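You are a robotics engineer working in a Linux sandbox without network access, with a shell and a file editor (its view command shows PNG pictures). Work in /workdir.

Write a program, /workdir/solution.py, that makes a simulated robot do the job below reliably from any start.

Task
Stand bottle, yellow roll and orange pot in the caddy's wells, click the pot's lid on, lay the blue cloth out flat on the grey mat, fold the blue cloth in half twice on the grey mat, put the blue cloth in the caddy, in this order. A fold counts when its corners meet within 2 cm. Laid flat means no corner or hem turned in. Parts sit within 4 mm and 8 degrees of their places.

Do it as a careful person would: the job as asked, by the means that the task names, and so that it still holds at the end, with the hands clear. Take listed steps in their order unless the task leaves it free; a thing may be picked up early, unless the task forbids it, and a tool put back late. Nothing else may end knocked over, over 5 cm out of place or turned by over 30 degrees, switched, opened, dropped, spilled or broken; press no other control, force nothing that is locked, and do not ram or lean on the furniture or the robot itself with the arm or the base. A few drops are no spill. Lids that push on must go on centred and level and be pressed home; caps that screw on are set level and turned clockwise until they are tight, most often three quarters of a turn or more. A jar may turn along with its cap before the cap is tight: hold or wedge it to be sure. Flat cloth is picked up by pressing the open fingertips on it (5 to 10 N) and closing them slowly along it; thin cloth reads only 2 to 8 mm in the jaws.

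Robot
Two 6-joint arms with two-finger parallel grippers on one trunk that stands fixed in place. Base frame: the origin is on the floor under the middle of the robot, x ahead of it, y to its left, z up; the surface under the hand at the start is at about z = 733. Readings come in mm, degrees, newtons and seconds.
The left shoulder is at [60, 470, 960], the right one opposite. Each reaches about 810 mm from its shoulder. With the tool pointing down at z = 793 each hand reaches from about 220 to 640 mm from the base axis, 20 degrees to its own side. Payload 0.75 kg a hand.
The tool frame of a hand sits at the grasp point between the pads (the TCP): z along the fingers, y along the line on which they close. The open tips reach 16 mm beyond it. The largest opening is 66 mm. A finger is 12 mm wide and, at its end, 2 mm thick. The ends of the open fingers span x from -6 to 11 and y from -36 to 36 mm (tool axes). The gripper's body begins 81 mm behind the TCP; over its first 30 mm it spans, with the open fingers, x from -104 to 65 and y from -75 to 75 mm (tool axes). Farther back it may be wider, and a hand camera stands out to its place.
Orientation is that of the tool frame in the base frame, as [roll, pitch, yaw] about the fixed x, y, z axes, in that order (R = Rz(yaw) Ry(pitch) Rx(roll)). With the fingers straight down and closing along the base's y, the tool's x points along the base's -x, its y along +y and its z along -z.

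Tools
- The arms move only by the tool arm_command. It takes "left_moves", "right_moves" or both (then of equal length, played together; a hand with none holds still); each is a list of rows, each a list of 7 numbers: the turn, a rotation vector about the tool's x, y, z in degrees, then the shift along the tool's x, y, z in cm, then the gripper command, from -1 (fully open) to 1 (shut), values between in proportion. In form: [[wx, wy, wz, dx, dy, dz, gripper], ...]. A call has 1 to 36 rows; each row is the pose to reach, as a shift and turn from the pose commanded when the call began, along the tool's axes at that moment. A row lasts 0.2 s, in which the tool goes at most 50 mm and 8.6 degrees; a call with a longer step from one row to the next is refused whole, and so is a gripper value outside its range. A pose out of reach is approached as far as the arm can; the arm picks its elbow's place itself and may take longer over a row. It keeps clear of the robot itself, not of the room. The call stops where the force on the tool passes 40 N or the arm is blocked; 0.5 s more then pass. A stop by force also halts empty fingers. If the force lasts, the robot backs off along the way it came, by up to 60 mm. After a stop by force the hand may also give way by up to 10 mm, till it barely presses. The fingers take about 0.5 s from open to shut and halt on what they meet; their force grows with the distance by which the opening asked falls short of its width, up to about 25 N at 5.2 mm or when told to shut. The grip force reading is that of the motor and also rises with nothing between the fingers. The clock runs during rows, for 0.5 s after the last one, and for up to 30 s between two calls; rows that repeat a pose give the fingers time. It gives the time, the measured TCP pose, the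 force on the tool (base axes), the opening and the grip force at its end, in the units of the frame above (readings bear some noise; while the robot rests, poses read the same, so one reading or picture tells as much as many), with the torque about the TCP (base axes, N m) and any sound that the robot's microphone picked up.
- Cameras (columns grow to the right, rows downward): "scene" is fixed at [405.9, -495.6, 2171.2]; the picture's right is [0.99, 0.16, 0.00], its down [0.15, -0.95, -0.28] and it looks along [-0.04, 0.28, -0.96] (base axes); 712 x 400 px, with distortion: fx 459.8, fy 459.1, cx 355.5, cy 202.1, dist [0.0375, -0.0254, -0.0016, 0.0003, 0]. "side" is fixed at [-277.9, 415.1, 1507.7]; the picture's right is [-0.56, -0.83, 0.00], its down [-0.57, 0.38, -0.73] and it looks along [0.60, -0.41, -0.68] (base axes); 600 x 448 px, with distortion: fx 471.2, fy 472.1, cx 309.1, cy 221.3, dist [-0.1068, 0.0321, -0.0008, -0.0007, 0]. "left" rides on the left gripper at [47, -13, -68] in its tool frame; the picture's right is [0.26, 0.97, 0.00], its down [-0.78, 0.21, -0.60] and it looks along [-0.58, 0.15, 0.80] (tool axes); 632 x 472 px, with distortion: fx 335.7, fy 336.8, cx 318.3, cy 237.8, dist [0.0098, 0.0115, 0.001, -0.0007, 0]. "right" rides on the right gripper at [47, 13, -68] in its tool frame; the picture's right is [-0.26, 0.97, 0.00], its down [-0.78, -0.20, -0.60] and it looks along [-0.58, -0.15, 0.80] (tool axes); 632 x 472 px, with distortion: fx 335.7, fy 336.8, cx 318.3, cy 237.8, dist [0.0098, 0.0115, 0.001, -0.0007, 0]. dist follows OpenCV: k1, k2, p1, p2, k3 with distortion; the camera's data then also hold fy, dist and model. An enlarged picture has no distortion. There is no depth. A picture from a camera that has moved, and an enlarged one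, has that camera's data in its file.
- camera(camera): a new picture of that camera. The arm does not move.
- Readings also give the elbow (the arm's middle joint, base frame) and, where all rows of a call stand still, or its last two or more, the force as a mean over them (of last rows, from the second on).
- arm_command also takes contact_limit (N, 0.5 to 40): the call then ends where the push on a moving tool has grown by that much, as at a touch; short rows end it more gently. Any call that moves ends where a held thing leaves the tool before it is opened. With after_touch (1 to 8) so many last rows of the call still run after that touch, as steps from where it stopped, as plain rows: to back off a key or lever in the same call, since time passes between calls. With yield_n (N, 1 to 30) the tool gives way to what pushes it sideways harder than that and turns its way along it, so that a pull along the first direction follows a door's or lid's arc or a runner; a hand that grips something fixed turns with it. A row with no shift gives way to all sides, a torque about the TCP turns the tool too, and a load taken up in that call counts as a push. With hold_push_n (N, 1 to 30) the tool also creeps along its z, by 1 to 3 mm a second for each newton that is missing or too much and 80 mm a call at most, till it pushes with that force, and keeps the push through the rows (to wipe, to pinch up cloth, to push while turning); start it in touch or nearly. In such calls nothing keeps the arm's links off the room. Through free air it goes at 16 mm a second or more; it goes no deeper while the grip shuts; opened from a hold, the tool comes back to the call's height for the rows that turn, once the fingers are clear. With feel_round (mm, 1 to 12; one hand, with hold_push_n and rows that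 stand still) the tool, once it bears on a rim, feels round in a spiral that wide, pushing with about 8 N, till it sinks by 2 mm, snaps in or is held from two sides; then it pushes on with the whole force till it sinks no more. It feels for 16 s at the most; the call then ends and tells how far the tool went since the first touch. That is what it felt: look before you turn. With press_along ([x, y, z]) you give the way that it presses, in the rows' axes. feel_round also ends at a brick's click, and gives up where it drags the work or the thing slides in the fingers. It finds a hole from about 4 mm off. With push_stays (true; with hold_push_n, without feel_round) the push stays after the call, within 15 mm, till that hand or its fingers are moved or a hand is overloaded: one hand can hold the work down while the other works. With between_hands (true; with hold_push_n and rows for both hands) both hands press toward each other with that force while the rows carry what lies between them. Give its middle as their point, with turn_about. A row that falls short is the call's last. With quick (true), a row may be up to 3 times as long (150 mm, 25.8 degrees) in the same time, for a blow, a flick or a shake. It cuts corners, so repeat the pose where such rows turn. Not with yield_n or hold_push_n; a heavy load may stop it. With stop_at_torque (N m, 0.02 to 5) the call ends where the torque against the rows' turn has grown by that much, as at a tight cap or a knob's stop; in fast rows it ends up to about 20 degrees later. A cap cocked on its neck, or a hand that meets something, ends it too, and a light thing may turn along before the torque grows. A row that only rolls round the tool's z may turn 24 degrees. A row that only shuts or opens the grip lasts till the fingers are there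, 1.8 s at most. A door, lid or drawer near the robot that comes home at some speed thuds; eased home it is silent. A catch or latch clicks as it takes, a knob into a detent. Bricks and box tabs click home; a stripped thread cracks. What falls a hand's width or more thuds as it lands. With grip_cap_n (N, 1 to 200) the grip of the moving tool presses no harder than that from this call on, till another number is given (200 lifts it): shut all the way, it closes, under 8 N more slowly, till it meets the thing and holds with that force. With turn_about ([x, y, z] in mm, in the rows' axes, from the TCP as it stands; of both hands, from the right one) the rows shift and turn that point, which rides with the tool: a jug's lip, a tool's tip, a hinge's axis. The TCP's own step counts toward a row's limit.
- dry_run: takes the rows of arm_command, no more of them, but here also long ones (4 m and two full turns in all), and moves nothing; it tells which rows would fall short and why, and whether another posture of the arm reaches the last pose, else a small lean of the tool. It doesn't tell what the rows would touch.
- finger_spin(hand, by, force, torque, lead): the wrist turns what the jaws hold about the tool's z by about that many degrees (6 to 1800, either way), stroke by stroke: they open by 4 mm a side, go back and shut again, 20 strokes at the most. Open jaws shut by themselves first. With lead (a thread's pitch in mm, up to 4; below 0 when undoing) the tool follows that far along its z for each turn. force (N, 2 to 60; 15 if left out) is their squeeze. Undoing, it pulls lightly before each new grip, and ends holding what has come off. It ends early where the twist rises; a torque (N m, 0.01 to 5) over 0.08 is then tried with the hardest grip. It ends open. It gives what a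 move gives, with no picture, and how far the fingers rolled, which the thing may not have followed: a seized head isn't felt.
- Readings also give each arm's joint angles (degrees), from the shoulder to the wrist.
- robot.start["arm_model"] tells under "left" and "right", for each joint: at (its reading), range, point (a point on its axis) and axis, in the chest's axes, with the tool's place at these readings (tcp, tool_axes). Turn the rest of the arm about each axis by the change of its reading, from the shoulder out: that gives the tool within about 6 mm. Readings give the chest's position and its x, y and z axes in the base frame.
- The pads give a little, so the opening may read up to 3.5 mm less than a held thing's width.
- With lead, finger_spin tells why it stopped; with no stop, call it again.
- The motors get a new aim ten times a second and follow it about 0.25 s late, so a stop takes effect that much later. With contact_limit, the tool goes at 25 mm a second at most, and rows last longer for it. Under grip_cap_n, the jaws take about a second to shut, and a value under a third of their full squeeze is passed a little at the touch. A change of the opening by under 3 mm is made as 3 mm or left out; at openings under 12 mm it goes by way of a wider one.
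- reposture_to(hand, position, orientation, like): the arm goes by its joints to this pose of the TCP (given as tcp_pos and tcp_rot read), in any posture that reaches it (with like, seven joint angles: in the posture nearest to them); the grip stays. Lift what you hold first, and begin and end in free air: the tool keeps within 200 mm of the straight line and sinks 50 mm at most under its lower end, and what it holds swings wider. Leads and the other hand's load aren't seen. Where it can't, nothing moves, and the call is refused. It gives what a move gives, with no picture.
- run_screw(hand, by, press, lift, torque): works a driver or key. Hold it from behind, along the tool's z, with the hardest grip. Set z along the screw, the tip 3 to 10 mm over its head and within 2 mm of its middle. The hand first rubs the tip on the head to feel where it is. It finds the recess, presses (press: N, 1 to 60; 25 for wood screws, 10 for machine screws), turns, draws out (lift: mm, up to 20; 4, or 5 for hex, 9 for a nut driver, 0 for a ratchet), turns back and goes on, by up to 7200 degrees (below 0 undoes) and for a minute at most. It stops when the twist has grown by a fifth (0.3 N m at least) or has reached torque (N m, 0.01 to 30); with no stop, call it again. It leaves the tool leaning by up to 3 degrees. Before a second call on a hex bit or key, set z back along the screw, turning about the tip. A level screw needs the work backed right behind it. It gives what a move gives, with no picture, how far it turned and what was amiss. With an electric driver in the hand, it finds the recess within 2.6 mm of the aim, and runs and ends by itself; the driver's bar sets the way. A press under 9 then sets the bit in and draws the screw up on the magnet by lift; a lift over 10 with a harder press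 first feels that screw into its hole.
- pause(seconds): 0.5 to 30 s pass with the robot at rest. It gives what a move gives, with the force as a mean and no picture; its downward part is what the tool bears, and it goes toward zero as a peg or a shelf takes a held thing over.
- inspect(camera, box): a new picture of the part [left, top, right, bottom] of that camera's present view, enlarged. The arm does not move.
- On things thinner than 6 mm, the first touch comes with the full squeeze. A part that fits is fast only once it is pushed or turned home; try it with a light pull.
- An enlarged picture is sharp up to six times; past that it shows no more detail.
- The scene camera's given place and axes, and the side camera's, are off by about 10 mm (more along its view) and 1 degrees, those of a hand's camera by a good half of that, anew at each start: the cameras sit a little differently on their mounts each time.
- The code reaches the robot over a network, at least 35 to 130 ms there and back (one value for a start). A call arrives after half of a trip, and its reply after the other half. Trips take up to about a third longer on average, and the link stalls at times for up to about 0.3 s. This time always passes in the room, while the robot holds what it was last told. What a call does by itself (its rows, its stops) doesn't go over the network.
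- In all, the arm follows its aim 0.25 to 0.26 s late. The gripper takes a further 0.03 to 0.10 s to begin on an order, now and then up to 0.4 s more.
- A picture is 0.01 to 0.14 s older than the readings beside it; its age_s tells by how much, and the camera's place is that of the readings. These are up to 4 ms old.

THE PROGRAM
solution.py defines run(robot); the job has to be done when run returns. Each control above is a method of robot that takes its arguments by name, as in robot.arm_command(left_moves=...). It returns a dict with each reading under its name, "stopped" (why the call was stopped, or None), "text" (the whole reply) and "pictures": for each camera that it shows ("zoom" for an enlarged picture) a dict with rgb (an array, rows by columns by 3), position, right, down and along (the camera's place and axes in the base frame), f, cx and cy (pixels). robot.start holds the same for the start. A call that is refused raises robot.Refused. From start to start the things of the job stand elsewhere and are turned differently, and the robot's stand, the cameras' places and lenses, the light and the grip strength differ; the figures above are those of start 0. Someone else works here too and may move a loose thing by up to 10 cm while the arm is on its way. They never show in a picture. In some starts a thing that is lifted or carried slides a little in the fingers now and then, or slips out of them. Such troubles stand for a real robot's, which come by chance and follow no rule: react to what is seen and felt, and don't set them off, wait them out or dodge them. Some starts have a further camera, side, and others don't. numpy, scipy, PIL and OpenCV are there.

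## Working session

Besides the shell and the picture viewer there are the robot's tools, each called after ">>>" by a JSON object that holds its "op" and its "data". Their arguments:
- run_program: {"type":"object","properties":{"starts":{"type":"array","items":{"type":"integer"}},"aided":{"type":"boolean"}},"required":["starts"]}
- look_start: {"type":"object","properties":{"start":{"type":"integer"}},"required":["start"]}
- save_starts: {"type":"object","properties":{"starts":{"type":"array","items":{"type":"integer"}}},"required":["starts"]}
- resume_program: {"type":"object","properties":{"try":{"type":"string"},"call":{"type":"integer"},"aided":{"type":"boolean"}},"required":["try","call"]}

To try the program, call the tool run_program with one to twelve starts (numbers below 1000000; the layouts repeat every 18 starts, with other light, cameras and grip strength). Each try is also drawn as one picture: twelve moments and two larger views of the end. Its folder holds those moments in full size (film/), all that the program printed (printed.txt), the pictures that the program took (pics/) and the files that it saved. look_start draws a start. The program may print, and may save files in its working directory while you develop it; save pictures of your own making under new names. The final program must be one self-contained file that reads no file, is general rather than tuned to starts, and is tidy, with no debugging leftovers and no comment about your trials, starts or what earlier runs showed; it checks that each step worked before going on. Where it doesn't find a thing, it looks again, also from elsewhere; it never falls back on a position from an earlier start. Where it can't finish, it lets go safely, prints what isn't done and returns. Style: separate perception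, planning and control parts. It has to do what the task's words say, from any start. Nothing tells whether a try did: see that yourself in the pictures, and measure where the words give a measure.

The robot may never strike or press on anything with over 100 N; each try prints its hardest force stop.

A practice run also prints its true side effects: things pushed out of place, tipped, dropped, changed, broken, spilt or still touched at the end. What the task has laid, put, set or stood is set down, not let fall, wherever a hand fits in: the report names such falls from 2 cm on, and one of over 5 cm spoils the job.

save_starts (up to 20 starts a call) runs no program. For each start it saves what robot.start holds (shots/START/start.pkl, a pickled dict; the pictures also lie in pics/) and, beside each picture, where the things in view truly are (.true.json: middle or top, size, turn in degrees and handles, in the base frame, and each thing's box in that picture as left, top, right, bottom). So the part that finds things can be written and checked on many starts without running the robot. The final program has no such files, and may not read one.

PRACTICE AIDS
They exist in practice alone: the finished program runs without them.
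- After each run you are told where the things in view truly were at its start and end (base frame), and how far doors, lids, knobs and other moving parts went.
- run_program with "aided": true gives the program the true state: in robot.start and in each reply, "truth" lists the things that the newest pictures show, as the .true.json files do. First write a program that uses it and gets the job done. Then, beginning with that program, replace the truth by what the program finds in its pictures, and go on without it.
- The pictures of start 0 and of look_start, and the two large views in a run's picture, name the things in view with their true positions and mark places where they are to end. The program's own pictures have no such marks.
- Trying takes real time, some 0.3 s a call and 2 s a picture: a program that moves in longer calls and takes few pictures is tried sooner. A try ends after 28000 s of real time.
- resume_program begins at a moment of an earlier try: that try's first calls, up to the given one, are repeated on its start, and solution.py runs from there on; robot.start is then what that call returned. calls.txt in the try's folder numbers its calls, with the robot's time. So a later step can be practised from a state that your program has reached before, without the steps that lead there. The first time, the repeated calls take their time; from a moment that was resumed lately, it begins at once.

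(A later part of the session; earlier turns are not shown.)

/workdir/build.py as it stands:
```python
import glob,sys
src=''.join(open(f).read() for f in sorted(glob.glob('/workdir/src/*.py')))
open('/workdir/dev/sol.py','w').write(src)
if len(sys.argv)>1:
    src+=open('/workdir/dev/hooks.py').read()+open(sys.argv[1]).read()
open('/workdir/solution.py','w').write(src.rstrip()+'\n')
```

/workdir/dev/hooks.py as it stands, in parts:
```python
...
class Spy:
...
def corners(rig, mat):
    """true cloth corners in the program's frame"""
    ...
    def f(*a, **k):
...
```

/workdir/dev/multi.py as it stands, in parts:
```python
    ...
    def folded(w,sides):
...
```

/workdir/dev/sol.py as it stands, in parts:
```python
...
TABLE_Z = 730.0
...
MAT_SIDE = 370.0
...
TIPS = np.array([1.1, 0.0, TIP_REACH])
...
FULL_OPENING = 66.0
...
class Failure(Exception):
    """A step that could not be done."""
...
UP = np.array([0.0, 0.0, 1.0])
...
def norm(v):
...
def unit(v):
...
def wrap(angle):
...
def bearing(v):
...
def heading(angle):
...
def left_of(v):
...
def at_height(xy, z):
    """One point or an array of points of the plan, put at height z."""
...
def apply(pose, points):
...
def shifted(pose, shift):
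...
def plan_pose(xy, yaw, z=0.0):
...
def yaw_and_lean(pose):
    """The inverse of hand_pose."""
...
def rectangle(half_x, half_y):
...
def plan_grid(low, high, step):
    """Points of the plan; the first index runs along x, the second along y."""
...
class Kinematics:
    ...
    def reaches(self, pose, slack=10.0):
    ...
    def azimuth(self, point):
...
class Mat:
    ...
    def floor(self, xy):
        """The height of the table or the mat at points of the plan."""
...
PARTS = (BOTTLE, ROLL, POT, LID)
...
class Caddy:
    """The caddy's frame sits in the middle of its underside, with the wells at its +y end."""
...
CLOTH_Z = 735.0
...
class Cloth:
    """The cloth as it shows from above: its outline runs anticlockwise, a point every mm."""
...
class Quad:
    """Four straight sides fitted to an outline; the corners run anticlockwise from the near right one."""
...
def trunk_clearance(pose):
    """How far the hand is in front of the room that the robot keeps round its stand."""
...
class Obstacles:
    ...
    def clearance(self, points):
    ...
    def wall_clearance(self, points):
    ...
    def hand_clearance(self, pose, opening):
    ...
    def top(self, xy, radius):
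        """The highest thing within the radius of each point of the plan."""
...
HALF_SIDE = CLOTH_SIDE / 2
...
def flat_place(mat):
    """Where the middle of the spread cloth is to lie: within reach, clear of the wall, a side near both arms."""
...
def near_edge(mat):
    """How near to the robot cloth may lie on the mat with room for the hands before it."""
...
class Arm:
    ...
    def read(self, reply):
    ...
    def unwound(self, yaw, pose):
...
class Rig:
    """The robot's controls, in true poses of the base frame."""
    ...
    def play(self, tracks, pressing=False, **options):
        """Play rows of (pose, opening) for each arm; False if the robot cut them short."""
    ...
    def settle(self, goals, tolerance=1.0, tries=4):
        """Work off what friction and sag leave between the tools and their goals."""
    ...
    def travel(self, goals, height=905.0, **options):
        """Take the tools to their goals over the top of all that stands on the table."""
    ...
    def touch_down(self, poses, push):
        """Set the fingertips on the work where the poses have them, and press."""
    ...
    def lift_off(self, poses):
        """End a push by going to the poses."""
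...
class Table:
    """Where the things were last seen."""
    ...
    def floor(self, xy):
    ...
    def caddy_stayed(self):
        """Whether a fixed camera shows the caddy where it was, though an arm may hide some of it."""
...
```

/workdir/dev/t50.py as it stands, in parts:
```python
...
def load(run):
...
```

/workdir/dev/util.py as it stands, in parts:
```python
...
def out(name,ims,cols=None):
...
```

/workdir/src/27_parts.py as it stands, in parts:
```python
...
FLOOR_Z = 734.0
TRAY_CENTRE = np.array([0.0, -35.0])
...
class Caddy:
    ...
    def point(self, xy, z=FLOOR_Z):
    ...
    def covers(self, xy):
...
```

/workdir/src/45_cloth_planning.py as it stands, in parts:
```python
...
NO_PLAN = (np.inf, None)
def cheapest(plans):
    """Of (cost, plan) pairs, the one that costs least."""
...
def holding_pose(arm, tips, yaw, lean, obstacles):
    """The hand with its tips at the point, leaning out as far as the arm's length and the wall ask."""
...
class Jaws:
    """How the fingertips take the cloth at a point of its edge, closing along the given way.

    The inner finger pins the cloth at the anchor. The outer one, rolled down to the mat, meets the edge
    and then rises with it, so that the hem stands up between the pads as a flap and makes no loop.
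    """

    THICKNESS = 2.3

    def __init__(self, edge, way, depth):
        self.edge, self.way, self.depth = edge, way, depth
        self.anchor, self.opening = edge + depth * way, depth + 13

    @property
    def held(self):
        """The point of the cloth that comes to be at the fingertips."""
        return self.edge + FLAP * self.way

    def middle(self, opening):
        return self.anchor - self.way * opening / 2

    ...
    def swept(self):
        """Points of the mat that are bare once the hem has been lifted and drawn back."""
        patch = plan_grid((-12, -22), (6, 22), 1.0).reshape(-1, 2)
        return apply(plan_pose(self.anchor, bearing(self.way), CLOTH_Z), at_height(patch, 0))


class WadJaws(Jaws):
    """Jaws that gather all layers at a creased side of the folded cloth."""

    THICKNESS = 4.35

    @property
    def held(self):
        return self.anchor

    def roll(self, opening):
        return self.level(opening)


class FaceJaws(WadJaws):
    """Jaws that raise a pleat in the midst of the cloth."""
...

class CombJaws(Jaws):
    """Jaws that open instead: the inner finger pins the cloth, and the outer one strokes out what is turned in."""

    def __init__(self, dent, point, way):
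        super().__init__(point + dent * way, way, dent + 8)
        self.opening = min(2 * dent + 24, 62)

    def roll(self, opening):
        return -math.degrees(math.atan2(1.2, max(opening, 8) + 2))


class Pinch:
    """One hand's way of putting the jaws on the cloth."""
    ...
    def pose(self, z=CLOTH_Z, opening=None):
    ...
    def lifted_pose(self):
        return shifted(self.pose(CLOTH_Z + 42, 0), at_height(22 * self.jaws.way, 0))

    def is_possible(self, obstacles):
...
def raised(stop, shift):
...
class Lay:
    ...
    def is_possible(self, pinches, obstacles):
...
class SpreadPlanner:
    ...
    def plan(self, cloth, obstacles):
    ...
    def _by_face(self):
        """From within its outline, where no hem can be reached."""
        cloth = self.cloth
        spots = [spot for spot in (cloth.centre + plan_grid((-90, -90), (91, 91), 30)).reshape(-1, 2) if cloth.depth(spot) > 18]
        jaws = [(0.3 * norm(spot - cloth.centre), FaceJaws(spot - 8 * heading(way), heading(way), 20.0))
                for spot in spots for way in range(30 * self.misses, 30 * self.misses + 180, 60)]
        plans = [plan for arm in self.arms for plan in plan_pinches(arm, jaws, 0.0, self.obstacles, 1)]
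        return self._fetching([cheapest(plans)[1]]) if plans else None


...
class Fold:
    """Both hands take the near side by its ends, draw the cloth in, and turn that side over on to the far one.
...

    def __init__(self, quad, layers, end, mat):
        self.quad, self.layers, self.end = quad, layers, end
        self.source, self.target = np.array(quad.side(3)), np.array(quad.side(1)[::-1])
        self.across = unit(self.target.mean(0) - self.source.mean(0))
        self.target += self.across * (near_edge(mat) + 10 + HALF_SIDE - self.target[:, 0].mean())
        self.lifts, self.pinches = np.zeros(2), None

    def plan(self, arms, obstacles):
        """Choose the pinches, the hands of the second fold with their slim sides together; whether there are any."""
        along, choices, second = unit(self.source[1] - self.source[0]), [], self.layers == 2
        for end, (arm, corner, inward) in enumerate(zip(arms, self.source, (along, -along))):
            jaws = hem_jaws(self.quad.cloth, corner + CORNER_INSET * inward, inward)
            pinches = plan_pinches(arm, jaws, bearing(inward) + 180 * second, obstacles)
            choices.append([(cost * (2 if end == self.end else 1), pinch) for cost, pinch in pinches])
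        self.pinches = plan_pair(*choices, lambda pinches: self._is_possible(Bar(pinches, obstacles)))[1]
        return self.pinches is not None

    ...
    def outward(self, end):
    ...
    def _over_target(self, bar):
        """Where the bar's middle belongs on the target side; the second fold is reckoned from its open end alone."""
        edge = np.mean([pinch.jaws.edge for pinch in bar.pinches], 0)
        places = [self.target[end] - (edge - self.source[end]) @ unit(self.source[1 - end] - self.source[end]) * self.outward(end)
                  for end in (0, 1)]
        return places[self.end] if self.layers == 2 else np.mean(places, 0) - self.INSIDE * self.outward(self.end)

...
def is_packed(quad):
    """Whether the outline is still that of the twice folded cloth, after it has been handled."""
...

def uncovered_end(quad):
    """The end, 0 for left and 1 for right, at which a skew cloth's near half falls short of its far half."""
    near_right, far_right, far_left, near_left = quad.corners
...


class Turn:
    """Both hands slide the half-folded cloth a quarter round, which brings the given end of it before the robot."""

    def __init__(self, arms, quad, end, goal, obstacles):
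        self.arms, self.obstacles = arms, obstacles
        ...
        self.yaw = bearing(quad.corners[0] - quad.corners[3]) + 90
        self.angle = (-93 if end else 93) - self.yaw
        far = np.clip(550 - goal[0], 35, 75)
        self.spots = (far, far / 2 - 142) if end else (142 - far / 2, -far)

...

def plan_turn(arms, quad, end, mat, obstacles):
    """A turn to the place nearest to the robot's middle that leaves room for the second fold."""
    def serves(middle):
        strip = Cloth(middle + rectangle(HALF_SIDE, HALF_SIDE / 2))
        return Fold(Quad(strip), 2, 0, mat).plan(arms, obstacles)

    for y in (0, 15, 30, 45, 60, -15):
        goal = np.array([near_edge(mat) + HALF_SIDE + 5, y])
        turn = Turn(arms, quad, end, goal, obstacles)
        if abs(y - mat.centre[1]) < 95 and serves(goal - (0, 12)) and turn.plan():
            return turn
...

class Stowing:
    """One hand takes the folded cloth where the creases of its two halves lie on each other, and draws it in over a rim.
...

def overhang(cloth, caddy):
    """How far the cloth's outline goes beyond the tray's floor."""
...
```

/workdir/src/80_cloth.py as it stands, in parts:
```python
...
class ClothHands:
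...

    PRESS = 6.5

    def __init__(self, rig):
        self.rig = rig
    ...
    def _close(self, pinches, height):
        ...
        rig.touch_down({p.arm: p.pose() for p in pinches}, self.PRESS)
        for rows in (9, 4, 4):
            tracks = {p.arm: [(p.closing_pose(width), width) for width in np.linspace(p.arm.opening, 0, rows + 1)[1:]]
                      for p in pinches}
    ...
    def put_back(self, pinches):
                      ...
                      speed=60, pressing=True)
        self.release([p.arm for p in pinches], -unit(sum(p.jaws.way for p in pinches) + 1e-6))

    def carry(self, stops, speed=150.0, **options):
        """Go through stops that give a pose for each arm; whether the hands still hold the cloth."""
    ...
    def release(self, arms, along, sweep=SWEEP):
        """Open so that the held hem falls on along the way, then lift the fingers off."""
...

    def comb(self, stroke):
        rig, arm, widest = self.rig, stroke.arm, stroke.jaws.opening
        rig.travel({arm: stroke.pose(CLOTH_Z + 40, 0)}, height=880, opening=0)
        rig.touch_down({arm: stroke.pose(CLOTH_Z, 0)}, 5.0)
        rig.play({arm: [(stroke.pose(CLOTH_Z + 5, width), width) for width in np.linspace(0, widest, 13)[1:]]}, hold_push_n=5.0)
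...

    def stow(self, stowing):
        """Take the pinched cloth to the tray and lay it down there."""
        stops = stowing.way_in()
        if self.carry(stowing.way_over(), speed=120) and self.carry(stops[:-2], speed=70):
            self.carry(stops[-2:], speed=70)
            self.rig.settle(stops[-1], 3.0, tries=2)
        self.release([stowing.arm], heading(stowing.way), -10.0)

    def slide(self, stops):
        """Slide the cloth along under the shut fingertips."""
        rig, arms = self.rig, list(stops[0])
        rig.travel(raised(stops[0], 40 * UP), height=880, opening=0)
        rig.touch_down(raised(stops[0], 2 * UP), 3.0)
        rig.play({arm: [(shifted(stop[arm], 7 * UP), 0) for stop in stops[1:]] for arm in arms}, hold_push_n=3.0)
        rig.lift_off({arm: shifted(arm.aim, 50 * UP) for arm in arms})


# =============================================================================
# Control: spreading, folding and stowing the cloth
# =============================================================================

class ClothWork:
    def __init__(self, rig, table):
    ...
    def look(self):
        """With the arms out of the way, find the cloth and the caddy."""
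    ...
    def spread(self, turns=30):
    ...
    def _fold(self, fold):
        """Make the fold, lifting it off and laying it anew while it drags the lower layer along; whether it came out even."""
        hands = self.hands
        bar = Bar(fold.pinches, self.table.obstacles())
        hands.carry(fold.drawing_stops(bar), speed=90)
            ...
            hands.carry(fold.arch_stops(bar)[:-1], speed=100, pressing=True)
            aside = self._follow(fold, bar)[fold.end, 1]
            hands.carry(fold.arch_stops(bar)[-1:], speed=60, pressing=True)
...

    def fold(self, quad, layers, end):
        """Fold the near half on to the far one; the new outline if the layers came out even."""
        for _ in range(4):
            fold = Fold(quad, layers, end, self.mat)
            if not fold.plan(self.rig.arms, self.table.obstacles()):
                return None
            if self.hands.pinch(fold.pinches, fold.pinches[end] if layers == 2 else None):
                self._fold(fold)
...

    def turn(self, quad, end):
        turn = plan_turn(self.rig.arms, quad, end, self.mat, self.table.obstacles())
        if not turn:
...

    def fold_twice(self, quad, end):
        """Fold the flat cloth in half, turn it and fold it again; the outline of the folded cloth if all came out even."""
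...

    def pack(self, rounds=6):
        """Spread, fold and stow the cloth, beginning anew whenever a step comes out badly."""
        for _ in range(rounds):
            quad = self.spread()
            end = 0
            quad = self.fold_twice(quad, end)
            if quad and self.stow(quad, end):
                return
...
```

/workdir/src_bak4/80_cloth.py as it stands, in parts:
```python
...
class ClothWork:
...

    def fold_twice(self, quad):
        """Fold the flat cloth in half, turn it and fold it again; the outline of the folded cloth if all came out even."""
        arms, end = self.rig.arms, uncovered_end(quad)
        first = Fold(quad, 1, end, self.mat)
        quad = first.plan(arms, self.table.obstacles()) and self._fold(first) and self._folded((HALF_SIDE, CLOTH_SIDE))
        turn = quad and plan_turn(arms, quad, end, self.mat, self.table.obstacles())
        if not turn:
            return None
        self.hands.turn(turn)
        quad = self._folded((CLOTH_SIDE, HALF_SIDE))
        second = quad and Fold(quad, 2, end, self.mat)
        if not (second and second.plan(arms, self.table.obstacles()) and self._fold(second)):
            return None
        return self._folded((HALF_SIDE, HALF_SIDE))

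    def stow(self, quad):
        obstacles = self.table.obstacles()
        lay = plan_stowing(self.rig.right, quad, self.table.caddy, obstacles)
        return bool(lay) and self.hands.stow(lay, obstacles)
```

```bash
cd /workdir && cp -r src src_bak9 && python3 - <<'E'
import re
p='src/45_cloth_planning.py'; s=open(p).read()
def rep(a,b,cnt=1):
    global s
    assert s.count(a)>=1,a
    s=s.replace(a,b) if cnt==0 else s.replace(a,b,cnt)
rep('''    THICKNESS = 2.3

    def __init__(self, edge, way, depth):
        self.edge, self.way, self.depth = edge, way, depth
''','''    THICKNESS = 2.3
    DRAWN_BACK = 22.0

    def __init__(self, edge, way, depth):
        self.edge, self.way, self.inward, self.depth = edge, way, way, depth
''')
a=s.index('class WadJaws'); b=s.index('class CombJaws')
s=s[:a]+'''class AcrossJaws(Jaws):
    """Level jaws that close on a point from both sides, and raise a ridge that runs inward from it."""

    DRAWN_BACK = 32.0

    def __init__(self, point, inward, opening):
        super().__init__(point, inward, 0.0)
        self.way, self.opening = left_of(inward), opening

    @property
    def held(self):
        return self.anchor

    def middle(self, opening):
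        return self.anchor

    def roll(self, opening):
        return 0.0


'''+s[b:]
rep('''        patch = plan_grid((-12, -22), (6, 22), 1.0).reshape(-1, 2)
        return apply(plan_pose(self.anchor, bearing(self.way), CLOTH_Z), at_height(patch, 0))''','''        patch = plan_grid((self.DRAWN_BACK - 34, -22), (self.DRAWN_BACK - 16, 22), 1.0).reshape(-1, 2)
        return apply(plan_pose(self.anchor, bearing(self.inward), CLOTH_Z), at_height(patch, 0))''')
rep("at_height(22 * self.jaws.way, 0))","at_height(self.jaws.DRAWN_BACK * self.jaws.inward, 0))")
rep("FaceJaws(spot - 8 * heading(way), heading(way), 20.0))","AcrossJaws(spot, heading(way), 34.0))")
# one open end only
rep('''    def __init__(self, quad, layers, end, mat):
        self.quad, self.layers, self.end = quad, layers, end''','''    def __init__(self, quad, layers, mat):
        self.quad, self.layers = quad, layers''')
rep("choices.append([(cost * (2 if end == self.end else 1), pinch) for cost, pinch in pinches])","choices.append([(cost * (2 - end), pinch) for cost, pinch in pinches])")
rep("from its open end alone","from its open, left end alone")
rep("return places[self.end] if self.layers == 2 else np.mean(places, 0) - self.INSIDE * self.outward(self.end)","return places[0] if self.layers == 2 else np.mean(places, 0) - self.INSIDE * self.outward(0)")
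a=s.index('def uncovered_end'); b=s.index('class Turn:')
s=s[:a]+s[b:]
rep("which brings the given end of it before the robot","which brings its left end before the robot")
rep("def __init__(self, arms, quad, end, goal, obstacles):","def __init__(self, arms, quad, goal, obstacles):")
rep("self.angle = (-93 if end else 93) - self.yaw","self.angle = 91 - self.yaw")
rep("self.spots = (far, far / 2 - 142) if end else (142 - far / 2, -far)","self.spots = (142 - far / 2, -far)")
rep("def plan_turn(arms, quad, end, mat, obstacles):","def plan_turn(arms, quad, mat, obstacles):")
rep("Fold(Quad(strip), 2, 0, mat)","Fold(Quad(strip), 2, mat)")
rep("Turn(arms, quad, end, goal, obstacles)","Turn(arms, quad, goal, obstacles)")
a=s.index('class Stowing:'); b=s.index('def overhang')
s=s[:a]+'''class Brink:
    """An edge of the mat. On the table beside it, the fingertips run below all layers of a corner that juts over."""

    JUT = 32.0
    BESIDE = 11.0

    def __init__(self, arm, mat, turn, obstacles):
        self.arm, self.obstacles, self.outward = arm, obstacles, heading(mat.yaw + turn)
        self.middle = mat.centre + MAT_SIDE / 2 * self.outward

    def _pinch_at(self, corner):
        """The cost of the pinch on a corner that juts over to there, its camera on the outer side, and the pinch."""
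        jut = (corner - self.middle) @ self.outward
        jaws = AcrossJaws(corner - min(jut - self.BESIDE, self.JUT - self.BESIDE) * self.outward, -self.outward, FULL_OPENING)
        pinches = [Pinch(self.arm, jaws, bearing(self.outward), lean) for lean in sorted(range(-24, 41, 4), key=abs)]
        return next(((abs(pinch.lean), pinch) for pinch in pinches if pinch.is_possible(self.obstacles)), NO_PLAN)

    def plan_pinch(self, centre, corner):
        """The pinch on the corner if it juts over as it should, or None."""
        square = abs(wrap(bearing(corner - centre) - bearing(self.outward))) < 12
        return self._pinch_at(corner)[1] if square and -5 < (corner - self.middle) @ self.outward - self.JUT < 8 else None

    def _shove(self, centre, corner, goal):
        """Stops for open fingertips in the cloth's middle: to a place short of the brink, round, and on to it."""
        angle, yaw = wrap(bearing(self.outward) - bearing(corner - centre)), self.arm.kinematics.azimuth(centre)
        last = goal - norm(corner - centre) * self.outward
        short = last - min(45, abs(angle)) * self.outward
        marks = np.array([(*centre, yaw), (*short, yaw), (*short, yaw + angle), (*last, yaw + angle)])
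        steps = np.concatenate([marks[:1]] + [np.linspace(a, b, 2 + int(norm((b - a) / (10, 10, 5))))[1:] for a, b in zip(marks, marks[1:])])
        return [holding_pose(self.arm, at_height(step, CLOTH_Z + 3), step[2], np.zeros(2), self.obstacles) for step in steps]

    def shoves(self, centre, corner):
        """Ways to bring the corner over the brink where there is room to pinch it, each with its cost."""
        for along in range(-130, 131, 10):
            goal = self.middle + along * left_of(self.outward) + self.JUT * self.outward
            room = self.obstacles.clearance(at_height([goal], CLOTH_Z))
            cost = self._pinch_at(goal)[0] if room > 4 else np.inf
            if cost < np.inf:
                poses = self._shove(centre, corner, goal)
                if all(self.arm.kinematics.reaches(pose) for pose in poses[::4]):
                    cost += 3 * norm(yaw_and_lean(poses[-1])[1]) + 0.3 * max(abs(along) - 80, 0) + max(20 - room, 0)
                    yield cost + 0.05 * norm(goal - corner), ([{self.arm: pose} for pose in poses], self.outward)


class Stowing:
    """One hand carries the folded cloth by its four corners, and draws it in over a corner of the tray, which opens it out."""

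    HANGING = 200.0
    # Stops of the way in: how far beyond the tray's middle the tips are, and how high over its floor.
    WAY_IN = ((-170, 200), (-95, 155), (-10, 82), (38, 44), (73, 21), (84, 7))

    def __init__(self, pinch, caddy, way, obstacles):
        self.pinch, self.arm, self.way, self.obstacles = pinch, pinch.arm, way, obstacles
        self.places = [caddy.point(TRAY_CENTRE, FLOOR_Z + height) + at_height(beyond * heading(way), 0)
                       for beyond, height in self.WAY_IN]
        self.lean = min(range(0, 33, 4), key=lambda lean: lean - 6 * min(self._room(lean), 8))
        self.stroke = Pinch(self.arm, AcrossJaws(self.places[-1][:2] - 3 * heading(way), -heading(way), 48.0), way, self.lean)

    def _pose(self, tips, yaw, lean=0.0):
        return holding_pose(self.arm, tips, yaw, lean * heading(yaw), self.obstacles)

    def _room(self, lean):
        return min(self.obstacles.hand_clearance(self._pose(place, self.way, lean), 20) for place in self.places[-3:])

    def way_over(self):
        """Peel the cloth off the mat and carry it, hanging clear of all, to the outside of the tray."""
        jaws, start = self.pinch.jaws, self.places[0][:2]
        over = jaws.held + 95 * jaws.inward
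        high = self.obstacles.top(np.linspace(over, start, 12), 75).max() + self.HANGING
        return [{self.arm: self._pose(at_height(xy, high), yaw)} for xy, yaw in ((over, self.pinch.yaw), (start, self.way))]

    def way_in(self):
        return [{self.arm: self._pose(place, self.way, self.lean * min(k / 3, 1))} for k, place in enumerate(self.places)]

    def cost(self):
        arm = self.arm
        poses = [stop[arm] for stop in self.way_over() + self.way_in()]
        if not all(arm.kinematics.reaches(pose) and trunk_clearance(pose) > 0 for pose in poses):
            return np.inf
        lean = max(norm(yaw_and_lean(pose)[1]) for pose in poses)
        turn = arm.unwound(self.way, poses[1]) - arm.unwound(self.pinch.yaw, poses[0])
        cramped = max(0.0, 5 - self._room(self.lean)) + max(0.0, 7 - self.obstacles.wall_clearance(self.places[0][None]) / 10)
        return lean + 0.05 * abs(turn) + 0.03 * norm(self.places[0][:2] - self.pinch.jaws.held) + 5 * cramped


def plan_stowing(pinch, caddy, obstacles):
    """The easiest stowing that comes in over a corner away from the wells, or None."""
    wells = bearing(caddy.point((0, 0)) - caddy.point(TRAY_CENTRE))
    plans = [Stowing(pinch, caddy, wells + turn, obstacles) for turn in (45, -45)]
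    return cheapest([NO_PLAN] + [(plan.cost(), plan) for plan in plans])[1]


'''+s[b:]
open(p,'w').write(s)

p='src/80_cloth.py'; s=open(p).read()
rep('''        for rows in (9, 4, 4):
            tracks =''','''        for _ in range(4):
            rows = max(4, round(pinches[0].arm.opening / 3.5))
            tracks =''')
rep("-unit(sum(p.jaws.way for p in pinches) + 1e-6))","-unit(sum(p.jaws.inward for p in pinches) + 1e-6))")
rep('''    def comb(self, stroke):
        rig, arm, widest = self.rig, stroke.arm, stroke.jaws.opening
        rig.travel({arm: stroke.pose(CLOTH_Z + 40, 0)}, height=880, opening=0)
''','''    def comb(self, stroke, height=880):
        rig, arm, widest = self.rig, stroke.arm, stroke.jaws.opening
        rig.travel({arm: stroke.pose(CLOTH_Z + 40, 0)}, height=height, opening=0)
''')
a=s.index('    def stow(self, stowing):'); b=s.index('# ====',a)
s=s[:a]+'''    def stow(self, stowing):
        """Take the pinched cloth to the tray, lay it down there and stroke out the ridge that the jaws have made."""
        stops = stowing.way_in()
        if self.carry(stowing.way_over(), speed=120) and self.carry(stops[:-2], speed=70) and self.carry(stops[-2:], speed=70):
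            self.rig.settle(stops[-1], 3.0, tries=2)
            self.release([stowing.arm], heading(stowing.way), 0.0)
            self.comb(stowing.stroke, 0)

    def slide(self, stops, opening=0.0):
        """Slide the cloth along under the fingertips, making up at the end for how far they trail."""
        rig, arms = self.rig, list(stops[0])
        rig.travel(raised(stops[0], 40 * UP), height=880, opening=opening)
        rig.touch_down(raised(stops[0], 2 * UP), self.SLIDING_PRESS)
        rig.play({arm: [(shifted(stop[arm], 7 * UP), opening) for stop in stops[1:] + stops[-1:]] for arm in arms},
                 hold_push_n=self.SLIDING_PRESS)
        lacks = {arm: at_height(apply(stops[-1][arm], TIPS) - arm.tips, 0) for arm in arms}
        rig.play({arm: [(shifted(arm.aim, share * lacks[arm]), opening) for share in (0.5, 1, 1)] for arm in arms},
                 hold_push_n=self.SLIDING_PRESS)
        rig.lift_off({arm: shifted(stops[-1][arm], 55 * UP) for arm in arms})


'''+s[b:]
rep("    PRESS = 6.5\n","    PRESS = 6.5\n    SLIDING_PRESS = 3.3\n")
rep("; whether it came out even.\"\"\"\n        hands = self.hands",".\"\"\"\n        hands = self.hands")
rep("[fold.end, 1]","[0, 1]")
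rep("def fold(self, quad, layers, end):","def fold(self, quad, layers):")
rep("Fold(quad, layers, end, self.mat)","Fold(quad, layers, self.mat)")
rep("fold.pinches[end] if","fold.pinches[0] if")
rep("def turn(self, quad, end):","def turn(self, quad):")
rep("plan_turn(self.rig.arms, quad, end,","plan_turn(self.rig.arms, quad,")
a=s.index('    def fold_twice'); b=s.index('    def pack(')
s=s[:a]+'''    def fold_twice(self, quad):
        """Fold the flat cloth in half, turn it and fold it again; the outline of the folded cloth if all came out even."""
        quad = self.fold(quad, 1)
        quad = quad and self.turn(quad)
        return quad and self.fold(quad, 2)

    def _lift_into_tray(self, pinch, obstacles):
        stowing = plan_stowing(pinch, self.table.caddy, obstacles)
        if not stowing:
            raise Failure("the tray is out of reach")
        if not self.hands.pinch([pinch], pinch):
            return
        if self.table.caddy_stayed():
            self.hands.stow(stowing)
        else:
            self.hands.put_back([pinch])

    def stow(self, quad):
        """Lay the folded cloth in the tray; whether it lies wholly inside and is still folded."""
        pointing = heading(45)
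        for _ in range(7):
            obstacles, centre = self.table.obstacles(), quad.corners.mean(0)
            corner = max(quad.corners, key=lambda corner: corner @ pointing)
            brinks = [Brink(self.rig.right, self.mat, turn, obstacles) for turn in (-90, 180, 90)]
            pinch = next(filter(None, (brink.plan_pinch(centre, corner) for brink in brinks)), None)
            if pinch:
                self._lift_into_tray(pinch, obstacles)
            else:
                shove = cheapest(shove for brink in brinks for shove in brink.shoves(centre, corner))[1]
                if not shove:
                    raise Failure("there is no room beside the mat to take the folded cloth")
                self.hands.slide(shove[0], 58.0)
                pointing = shove[1]
            quad = Quad(self.look())
            if not is_packed(quad) or self.table.caddy.covers(quad.cloth.centre):
                break
        return is_packed(quad) and overhang(quad.cloth, self.table.caddy) < 12

'''+s[b:]
rep('''            quad = self.spread()
            end = 0
            quad = self.fold_twice(quad, end)
            if quad and self.stow(quad, end):''','''            quad = self.fold_twice(self.spread())
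            if quad and self.stow(quad):''')
open(p,'w').write(s)
E
python3 build.py; cat dev/util.py | head -40; grep -n "def covers" -A6 src/27_parts.py; grep -n "class Caddy" -A14 src/27_parts.py; sed -n 1,60p dev/hooks.py
```

```text
import sys,pickle,glob,os; sys.path.insert(0,'/workdir/dev')
from sol import *
np.set_printoptions(precision=1,suppress=True,linewidth=200)
def load_view(name):
    name=name[:-4] if name.endswith('.png') else name
    v=View.__new__(View);v.__dict__.update(pickle.load(open(name+'.view','rb')));v.rgb=cv2.imread(name+'.png')[...,::-1].astype(np.float32);v.fields={};return v
def warp(v,P):
    px=v.project(P).astype(np.float32);return cv2.remap(v.rgb,px[...,0],px[...,1],cv2.INTER_CUBIC)
def out(name,ims,cols=None):
    if isinstance(ims,list):
        h=max(i.shape[0] for i in ims);w=max(i.shape[1] for i in ims);cols=cols or len(ims)
        ims=[np.pad(i if i.ndim==3 else np.dstack([i]*3),((0,h-i.shape[0]),(0,w-i.shape[1]),(0,0))) for i in ims]
        while len(ims)%cols: ims.append(ims[0]*0)
        ims=np.vstack([np.hstack(ims[k:k+cols]) for k in range(0,len(ims),cols)])
    cv2.imwrite('/workdir/pics/'+name+'.png',np.clip(ims,0,255).astype(np.uint8)[...,::-1])
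def draw(im,px,c=(255,0,0),r=1):
    for p in np.reshape(px,(-1,2)): cv2.circle(im,tuple(int(round(a)) for a in p),r,c,-1)
import json
def pic(path):
    p=json.load(open(path[:-4]+'.json'));p['rgb']=cv2.imread(path)[...,::-1];return p
203:    def covers(self, xy):
204-        return np.all(np.abs(apply(inverse(self.pose), at_height(xy, 0))[..., :2]) < (98, 133), -1)
205-
206-    def outlines(self, pose, eye):
207-        eye, rim = apply(inverse(pose), eye), RIM_Z - TABLE_Z
208-        hollows = [Outline.circle(at_height(part.well, rim), part.radius + 0.55, 60)
209-                   for part in PARTS[:3] if part not in self.stowed]
190:class Caddy:
191-    """The caddy's frame sits in the middle of its underside, with the wells at its +y end."""
192-
193-    def __init__(self, pose, stowed=()):
194-        self.pose, self.stowed = pose, list(stowed)
195-
196-    def point(self, xy, z=FLOOR_Z):
197-        return apply(self.pose, at_height(xy, z - TABLE_Z))
198-
199-    def seat(self, part):
200-        """Where the part's foot is when it is home."""
201-        return self.point(part.well, FLOOR_Z + (POT.height - 7 if part is LID else 0))
202-
203-    def covers(self, xy):
204-        return np.all(np.abs(apply(inverse(self.pose), at_height(xy, 0))[..., :2]) < (98, 133), -1)

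import pickle, time, os, builtins
np.set_printoptions(precision=1, suppress=True, linewidth=170)
_log = None
def log(*a):
    global _log
    if _log is None: _log = open('log.txt', 'w')
    builtins.print(*a, file=_log, flush=True)
class Spy:
    def __init__(s, robot, start=None):
        s._r = robot; s.start = start or robot.start; s.Refused = robot.Refused; s.truth = robot.start.get('truth'); s.n = 0; s.t0 = time.time(); s.rec = []
    def __getattr__(s, name):
        f = getattr(s._r, name)
        def g(**k):
            r = f(**k); s.n += 1; s.last = r; s.rec.append((name, k, {a: b for a, b in r.items() if a not in ('pictures', 'truth')}))
            if r.get('truth'): s.truth = r['truth']
            pass
            extra = [l for l in r['text'].splitlines() if name not in ('camera', 'inspect', 'dry_run') and not l.startswith(('time', 'left_', 'right_', 'chest', 'left joints', 'right joints', 'stops so far'))]
            if extra: log('   [text]', s.n, extra)
            return r
        return g
    def thing(s, name):
        t = [t for t in s.truth if t['name'] == name]
        return t[0] if t else None
def save_state(rig, name='state', **more):
    robot, rig.robot = rig.robot, None
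    st = dict(arms=[(a.kinematics.joint_offsets, a.kinematics.base_offset, a.mount, a.command, a.aim_opening, a.aim, a.drive, a.bias) for a in rig.arms],
              fixed={k: v.pose for k, v in rig.fixed_views.items()}, start=robot.start, n=robot.n, more=more)
    rig.robot = robot
    pickle.dump(st, open(name + '.pkl', 'wb')); log('saved', name, 'at call', robot.n, 'real', round(time.time() - robot.t0))
def load_state(robot, path):
    st = pickle.load(open(path, 'rb')); now = robot.start
    spy = Spy(robot, st['start']); spy.n = st['n']; rig = Rig(spy)
    for a, v in zip(rig.arms, st['arms']):
        a.kinematics.joint_offsets, a.kinematics.base_offset, a.mount, a.command, a.aim_opening, a.aim, a.drive, a.bias = v
    for k in list(rig.fixed_views):
        if k in st['fixed']: rig.fixed_views[k].pose = st['fixed'][k]
        else: del rig.fixed_views[k]
    rig.pause(0.5)
    return rig, st['more']
def save_view(view, name):
    cv2.imwrite(name + '.png', view.rgb[..., ::-1].astype(np.uint8))
    pickle.dump({k: v for k, v in view.__dict__.items() if k in ('focal', 'centre', 'distortion', 'pose', 'size', 'hidden')}, open(name + '.view', 'wb'))
def corners(rig, mat):
    """true cloth corners in the program's frame"""
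    rig.close_up(at_height(np.array([[230,-300],[720,-300],[720,480],[230,480.]]),733))
    c = rig.robot.thing('blue cloth'); m = [t for t in rig.robot.start['truth'] if t['name'] == 'grey mat'][0]
    return apply(mat.pose @ inverse(plan_pose(m['top'], 0)), c['own_corners']), c['lies_open']
def reach_pose(arm, p, closing, slack=15, prefer=None):
    best = None
    for yaw in (closing - 90, closing + 90):
        for lean in range(0, 46, 3):
            for sg in (1,):
                T = hand_pose(p, yaw, sg * lean * heading(yaw))
                if arm.kinematics.reaches(T, slack):
                    cost = lean + 0.1 * abs(wrap(yaw - (arm.kinematics.azimuth(p) if prefer is None else prefer)))
                    if best is None or cost < best[0]: best = (cost, T)
def air_pose(arm, p, yaw=None, least=0, slack=15):
    az = arm.kinematics.azimuth(p)
```

```bash
cd /workdir/dev && cat > t60.py <<'E'
from util import *
import time,types
def scene(k,shift=(0,0),dyaw=0):
    st=pickle.load(open('/workdir/shots/%d/start.pkl'%k,'rb')); rig=Rig(types.SimpleNamespace(start=st))
    t=json.load(open(sorted(glob.glob('/workdir/shots/%d/pics/*scene*.true.json'%k))[0]))['things']
    m=[x for x in t if x['name']=='grey mat'][0]['top']; c=[x for x in t if x['name']=='caddy' and 'centre' in x][0]
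    mat=Mat(np.array(m[:2]),0.); table=Table(rig,mat); table.caddy=Caddy(plan_pose(np.array(c['centre'][:2])+shift,c['yaw']+dyaw,TABLE_Z),PARTS)
    return rig,mat,table
if __name__=='__main__':
  for k in range(18):
    rig,mat,table=scene(k); ob=table.obstacles(); t0=time.time()
    flat=Quad(Cloth(flat_place(mat)+rectangle(HALF_SIDE,HALF_SIDE))); f=Fold(flat,1,mat); ok1=f.plan(rig.arms,ob)
    strip=Quad(Cloth(f.target.mean(0)-(73,0)+rectangle(73,HALF_SIDE))); tn=plan_turn(rig.arms,strip,mat,ob)
    centre=np.array([near_edge(mat)+10+73,tn.goal[1] if tn else 0]); corner=centre+73; t1=time.time()
    brinks=[Brink(rig.right,mat,turn,ob) for turn in (-90,180,90)]
    S=[list(b.shoves(centre,corner)) for b in brinks]; cost,(stops,outw)=cheapest(s for x in S for s in x); t2=time.time()
    last=apply(stops[-1][rig.right],TIPS)[:2]; O=last+103*outw
    p=next(filter(None,(b.plan_pinch(last,O) for b in brinks))); s=plan_stowing(p,table.caddy,ob)
    wells=bearing(table.caddy.point((0,0))-table.caddy.point(TRAY_CENTRE)); both=[Stowing(p,table.caddy,wells+t,ob).cost() for t in (45,-45)]
    print(k,ok1,tn and tn.goal,[len(x) for x in S],'cost %.0f'%cost,'O',(O-mat.centre).round(),'lean',p.lean,len(stops),'| way',s and round(wrap(s.way)),s and s.lean,s and round(s._room(s.lean)),np.array(both),'t %.1f %.1f %.1f'%(t1-t0,t2-t1,time.time()-t2))
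E
python3 t60.py
```

```text
0 True [446.5   0. ] [27, 14, 0] cost 13 O [  80. -217.] lean 0 48 | way 6 0 8 [43.  37.2] t 1.2 1.4 0.3
1 True [461.5   0. ] [26, 15, 0] cost 13 O [   0. -217.] lean 0 44 | way 95 0 8 [ inf 34.1] t 1.0 1.1 0.3
2 True [461.5   0. ] [7, 15, 0] cost 22 O [ -80. -217.] lean 4 38 | way -132 4 8 [33.  47.6] t 1.0 0.7 0.2
3 True [461.5   0. ] [21, 15, 0] cost 13 O [  30. -217.] lean 0 46 | way -88 0 8 [25.2 14.4] t 1.0 1.1 0.1
4 True [446.5   0. ] [15, 24, 10] cost 18 O [ -20. -217.] lean 0 49 | way -101 4 8 [7.7 inf] t 0.9 1.5 0.1
5 True [461.5   0. ] [21, 15, 0] cost 18 O [ -80. -217.] lean 4 38 | way -107 0 8 [12.5  3.4] t 0.9 1.0 0.1
6 True [461.5   0. ] [6, 15, 0] cost 27 O [-217.    0.] lean 16 38 | way 142 4 8 [40.1 41.7] t 0.9 0.7 0.2
7 True [461.5   0. ] [26, 15, 0] cost 13 O [ -10. -217.] lean 0 43 | way -118 4 8 [10.7 46.2] t 0.9 1.0 0.1
8 True [461.5   0. ] [21, 15, 0] cost 13 O [ -10. -217.] lean 0 43 | way 82 0 8 [ inf 33.6] t 0.9 0.9 0.1
9 True [461.5   0. ] [19, 14, 0] cost 13 O [  30. -217.] lean 0 46 | way 39 0 8 [40.1 39.8] t 1.0 1.0 0.2
10 True [446.5   0. ] [2, 19, 2] cost 36 O [-130. -217.] lean 4 47 | way -48 4 8 [ 7.5 26. ] t 0.8 1.3 0.1
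11 True [461.5   0. ] [12, 15, 0] cost 13 O [ -70. -217.] lean 0 39 | way -24 0 8 [21.  8.] t 1.1 0.8 0.1
12 True [446.5   0. ] [27, 19, 2] cost 16 O [ -30. -217.] lean 0 44 | way -30 0 8 [20.9  8.1] t 0.8 1.4 0.1
13 True [461.5   0. ] [9, 20, 0] cost 16 O [  60. -217.] lean 0 51 | way -134 0 8 [21.  13.9] t 0.8 1.2 0.1
14 True [461.5   0. ] [26, 15, 0] cost 13 O [ -10. -217.] lean 0 43 | way -113 4 8 [ 17.5 108. ] t 0.9 0.9 0.1
15 True [461.5   0. ] [26, 15, 0] cost 13 O [ -10. -217.] lean 0 43 | way -138 4 8 [25.  26.4] t 0.9 1.0 0.1
16 True [511.5   0. ] [19, 21, 0] cost 11 O [-217.   20.] lean 0 36 | way 7 0 8 [42.8 33.8] t 0.9 0.6 0.2
17 True [461.5   0. ] [21, 15, 0] cost 22 O [  30. -217.] lean 0 46 | way -47 0 8 [28.1 19.9] t 0.9 0.8 0.1
```

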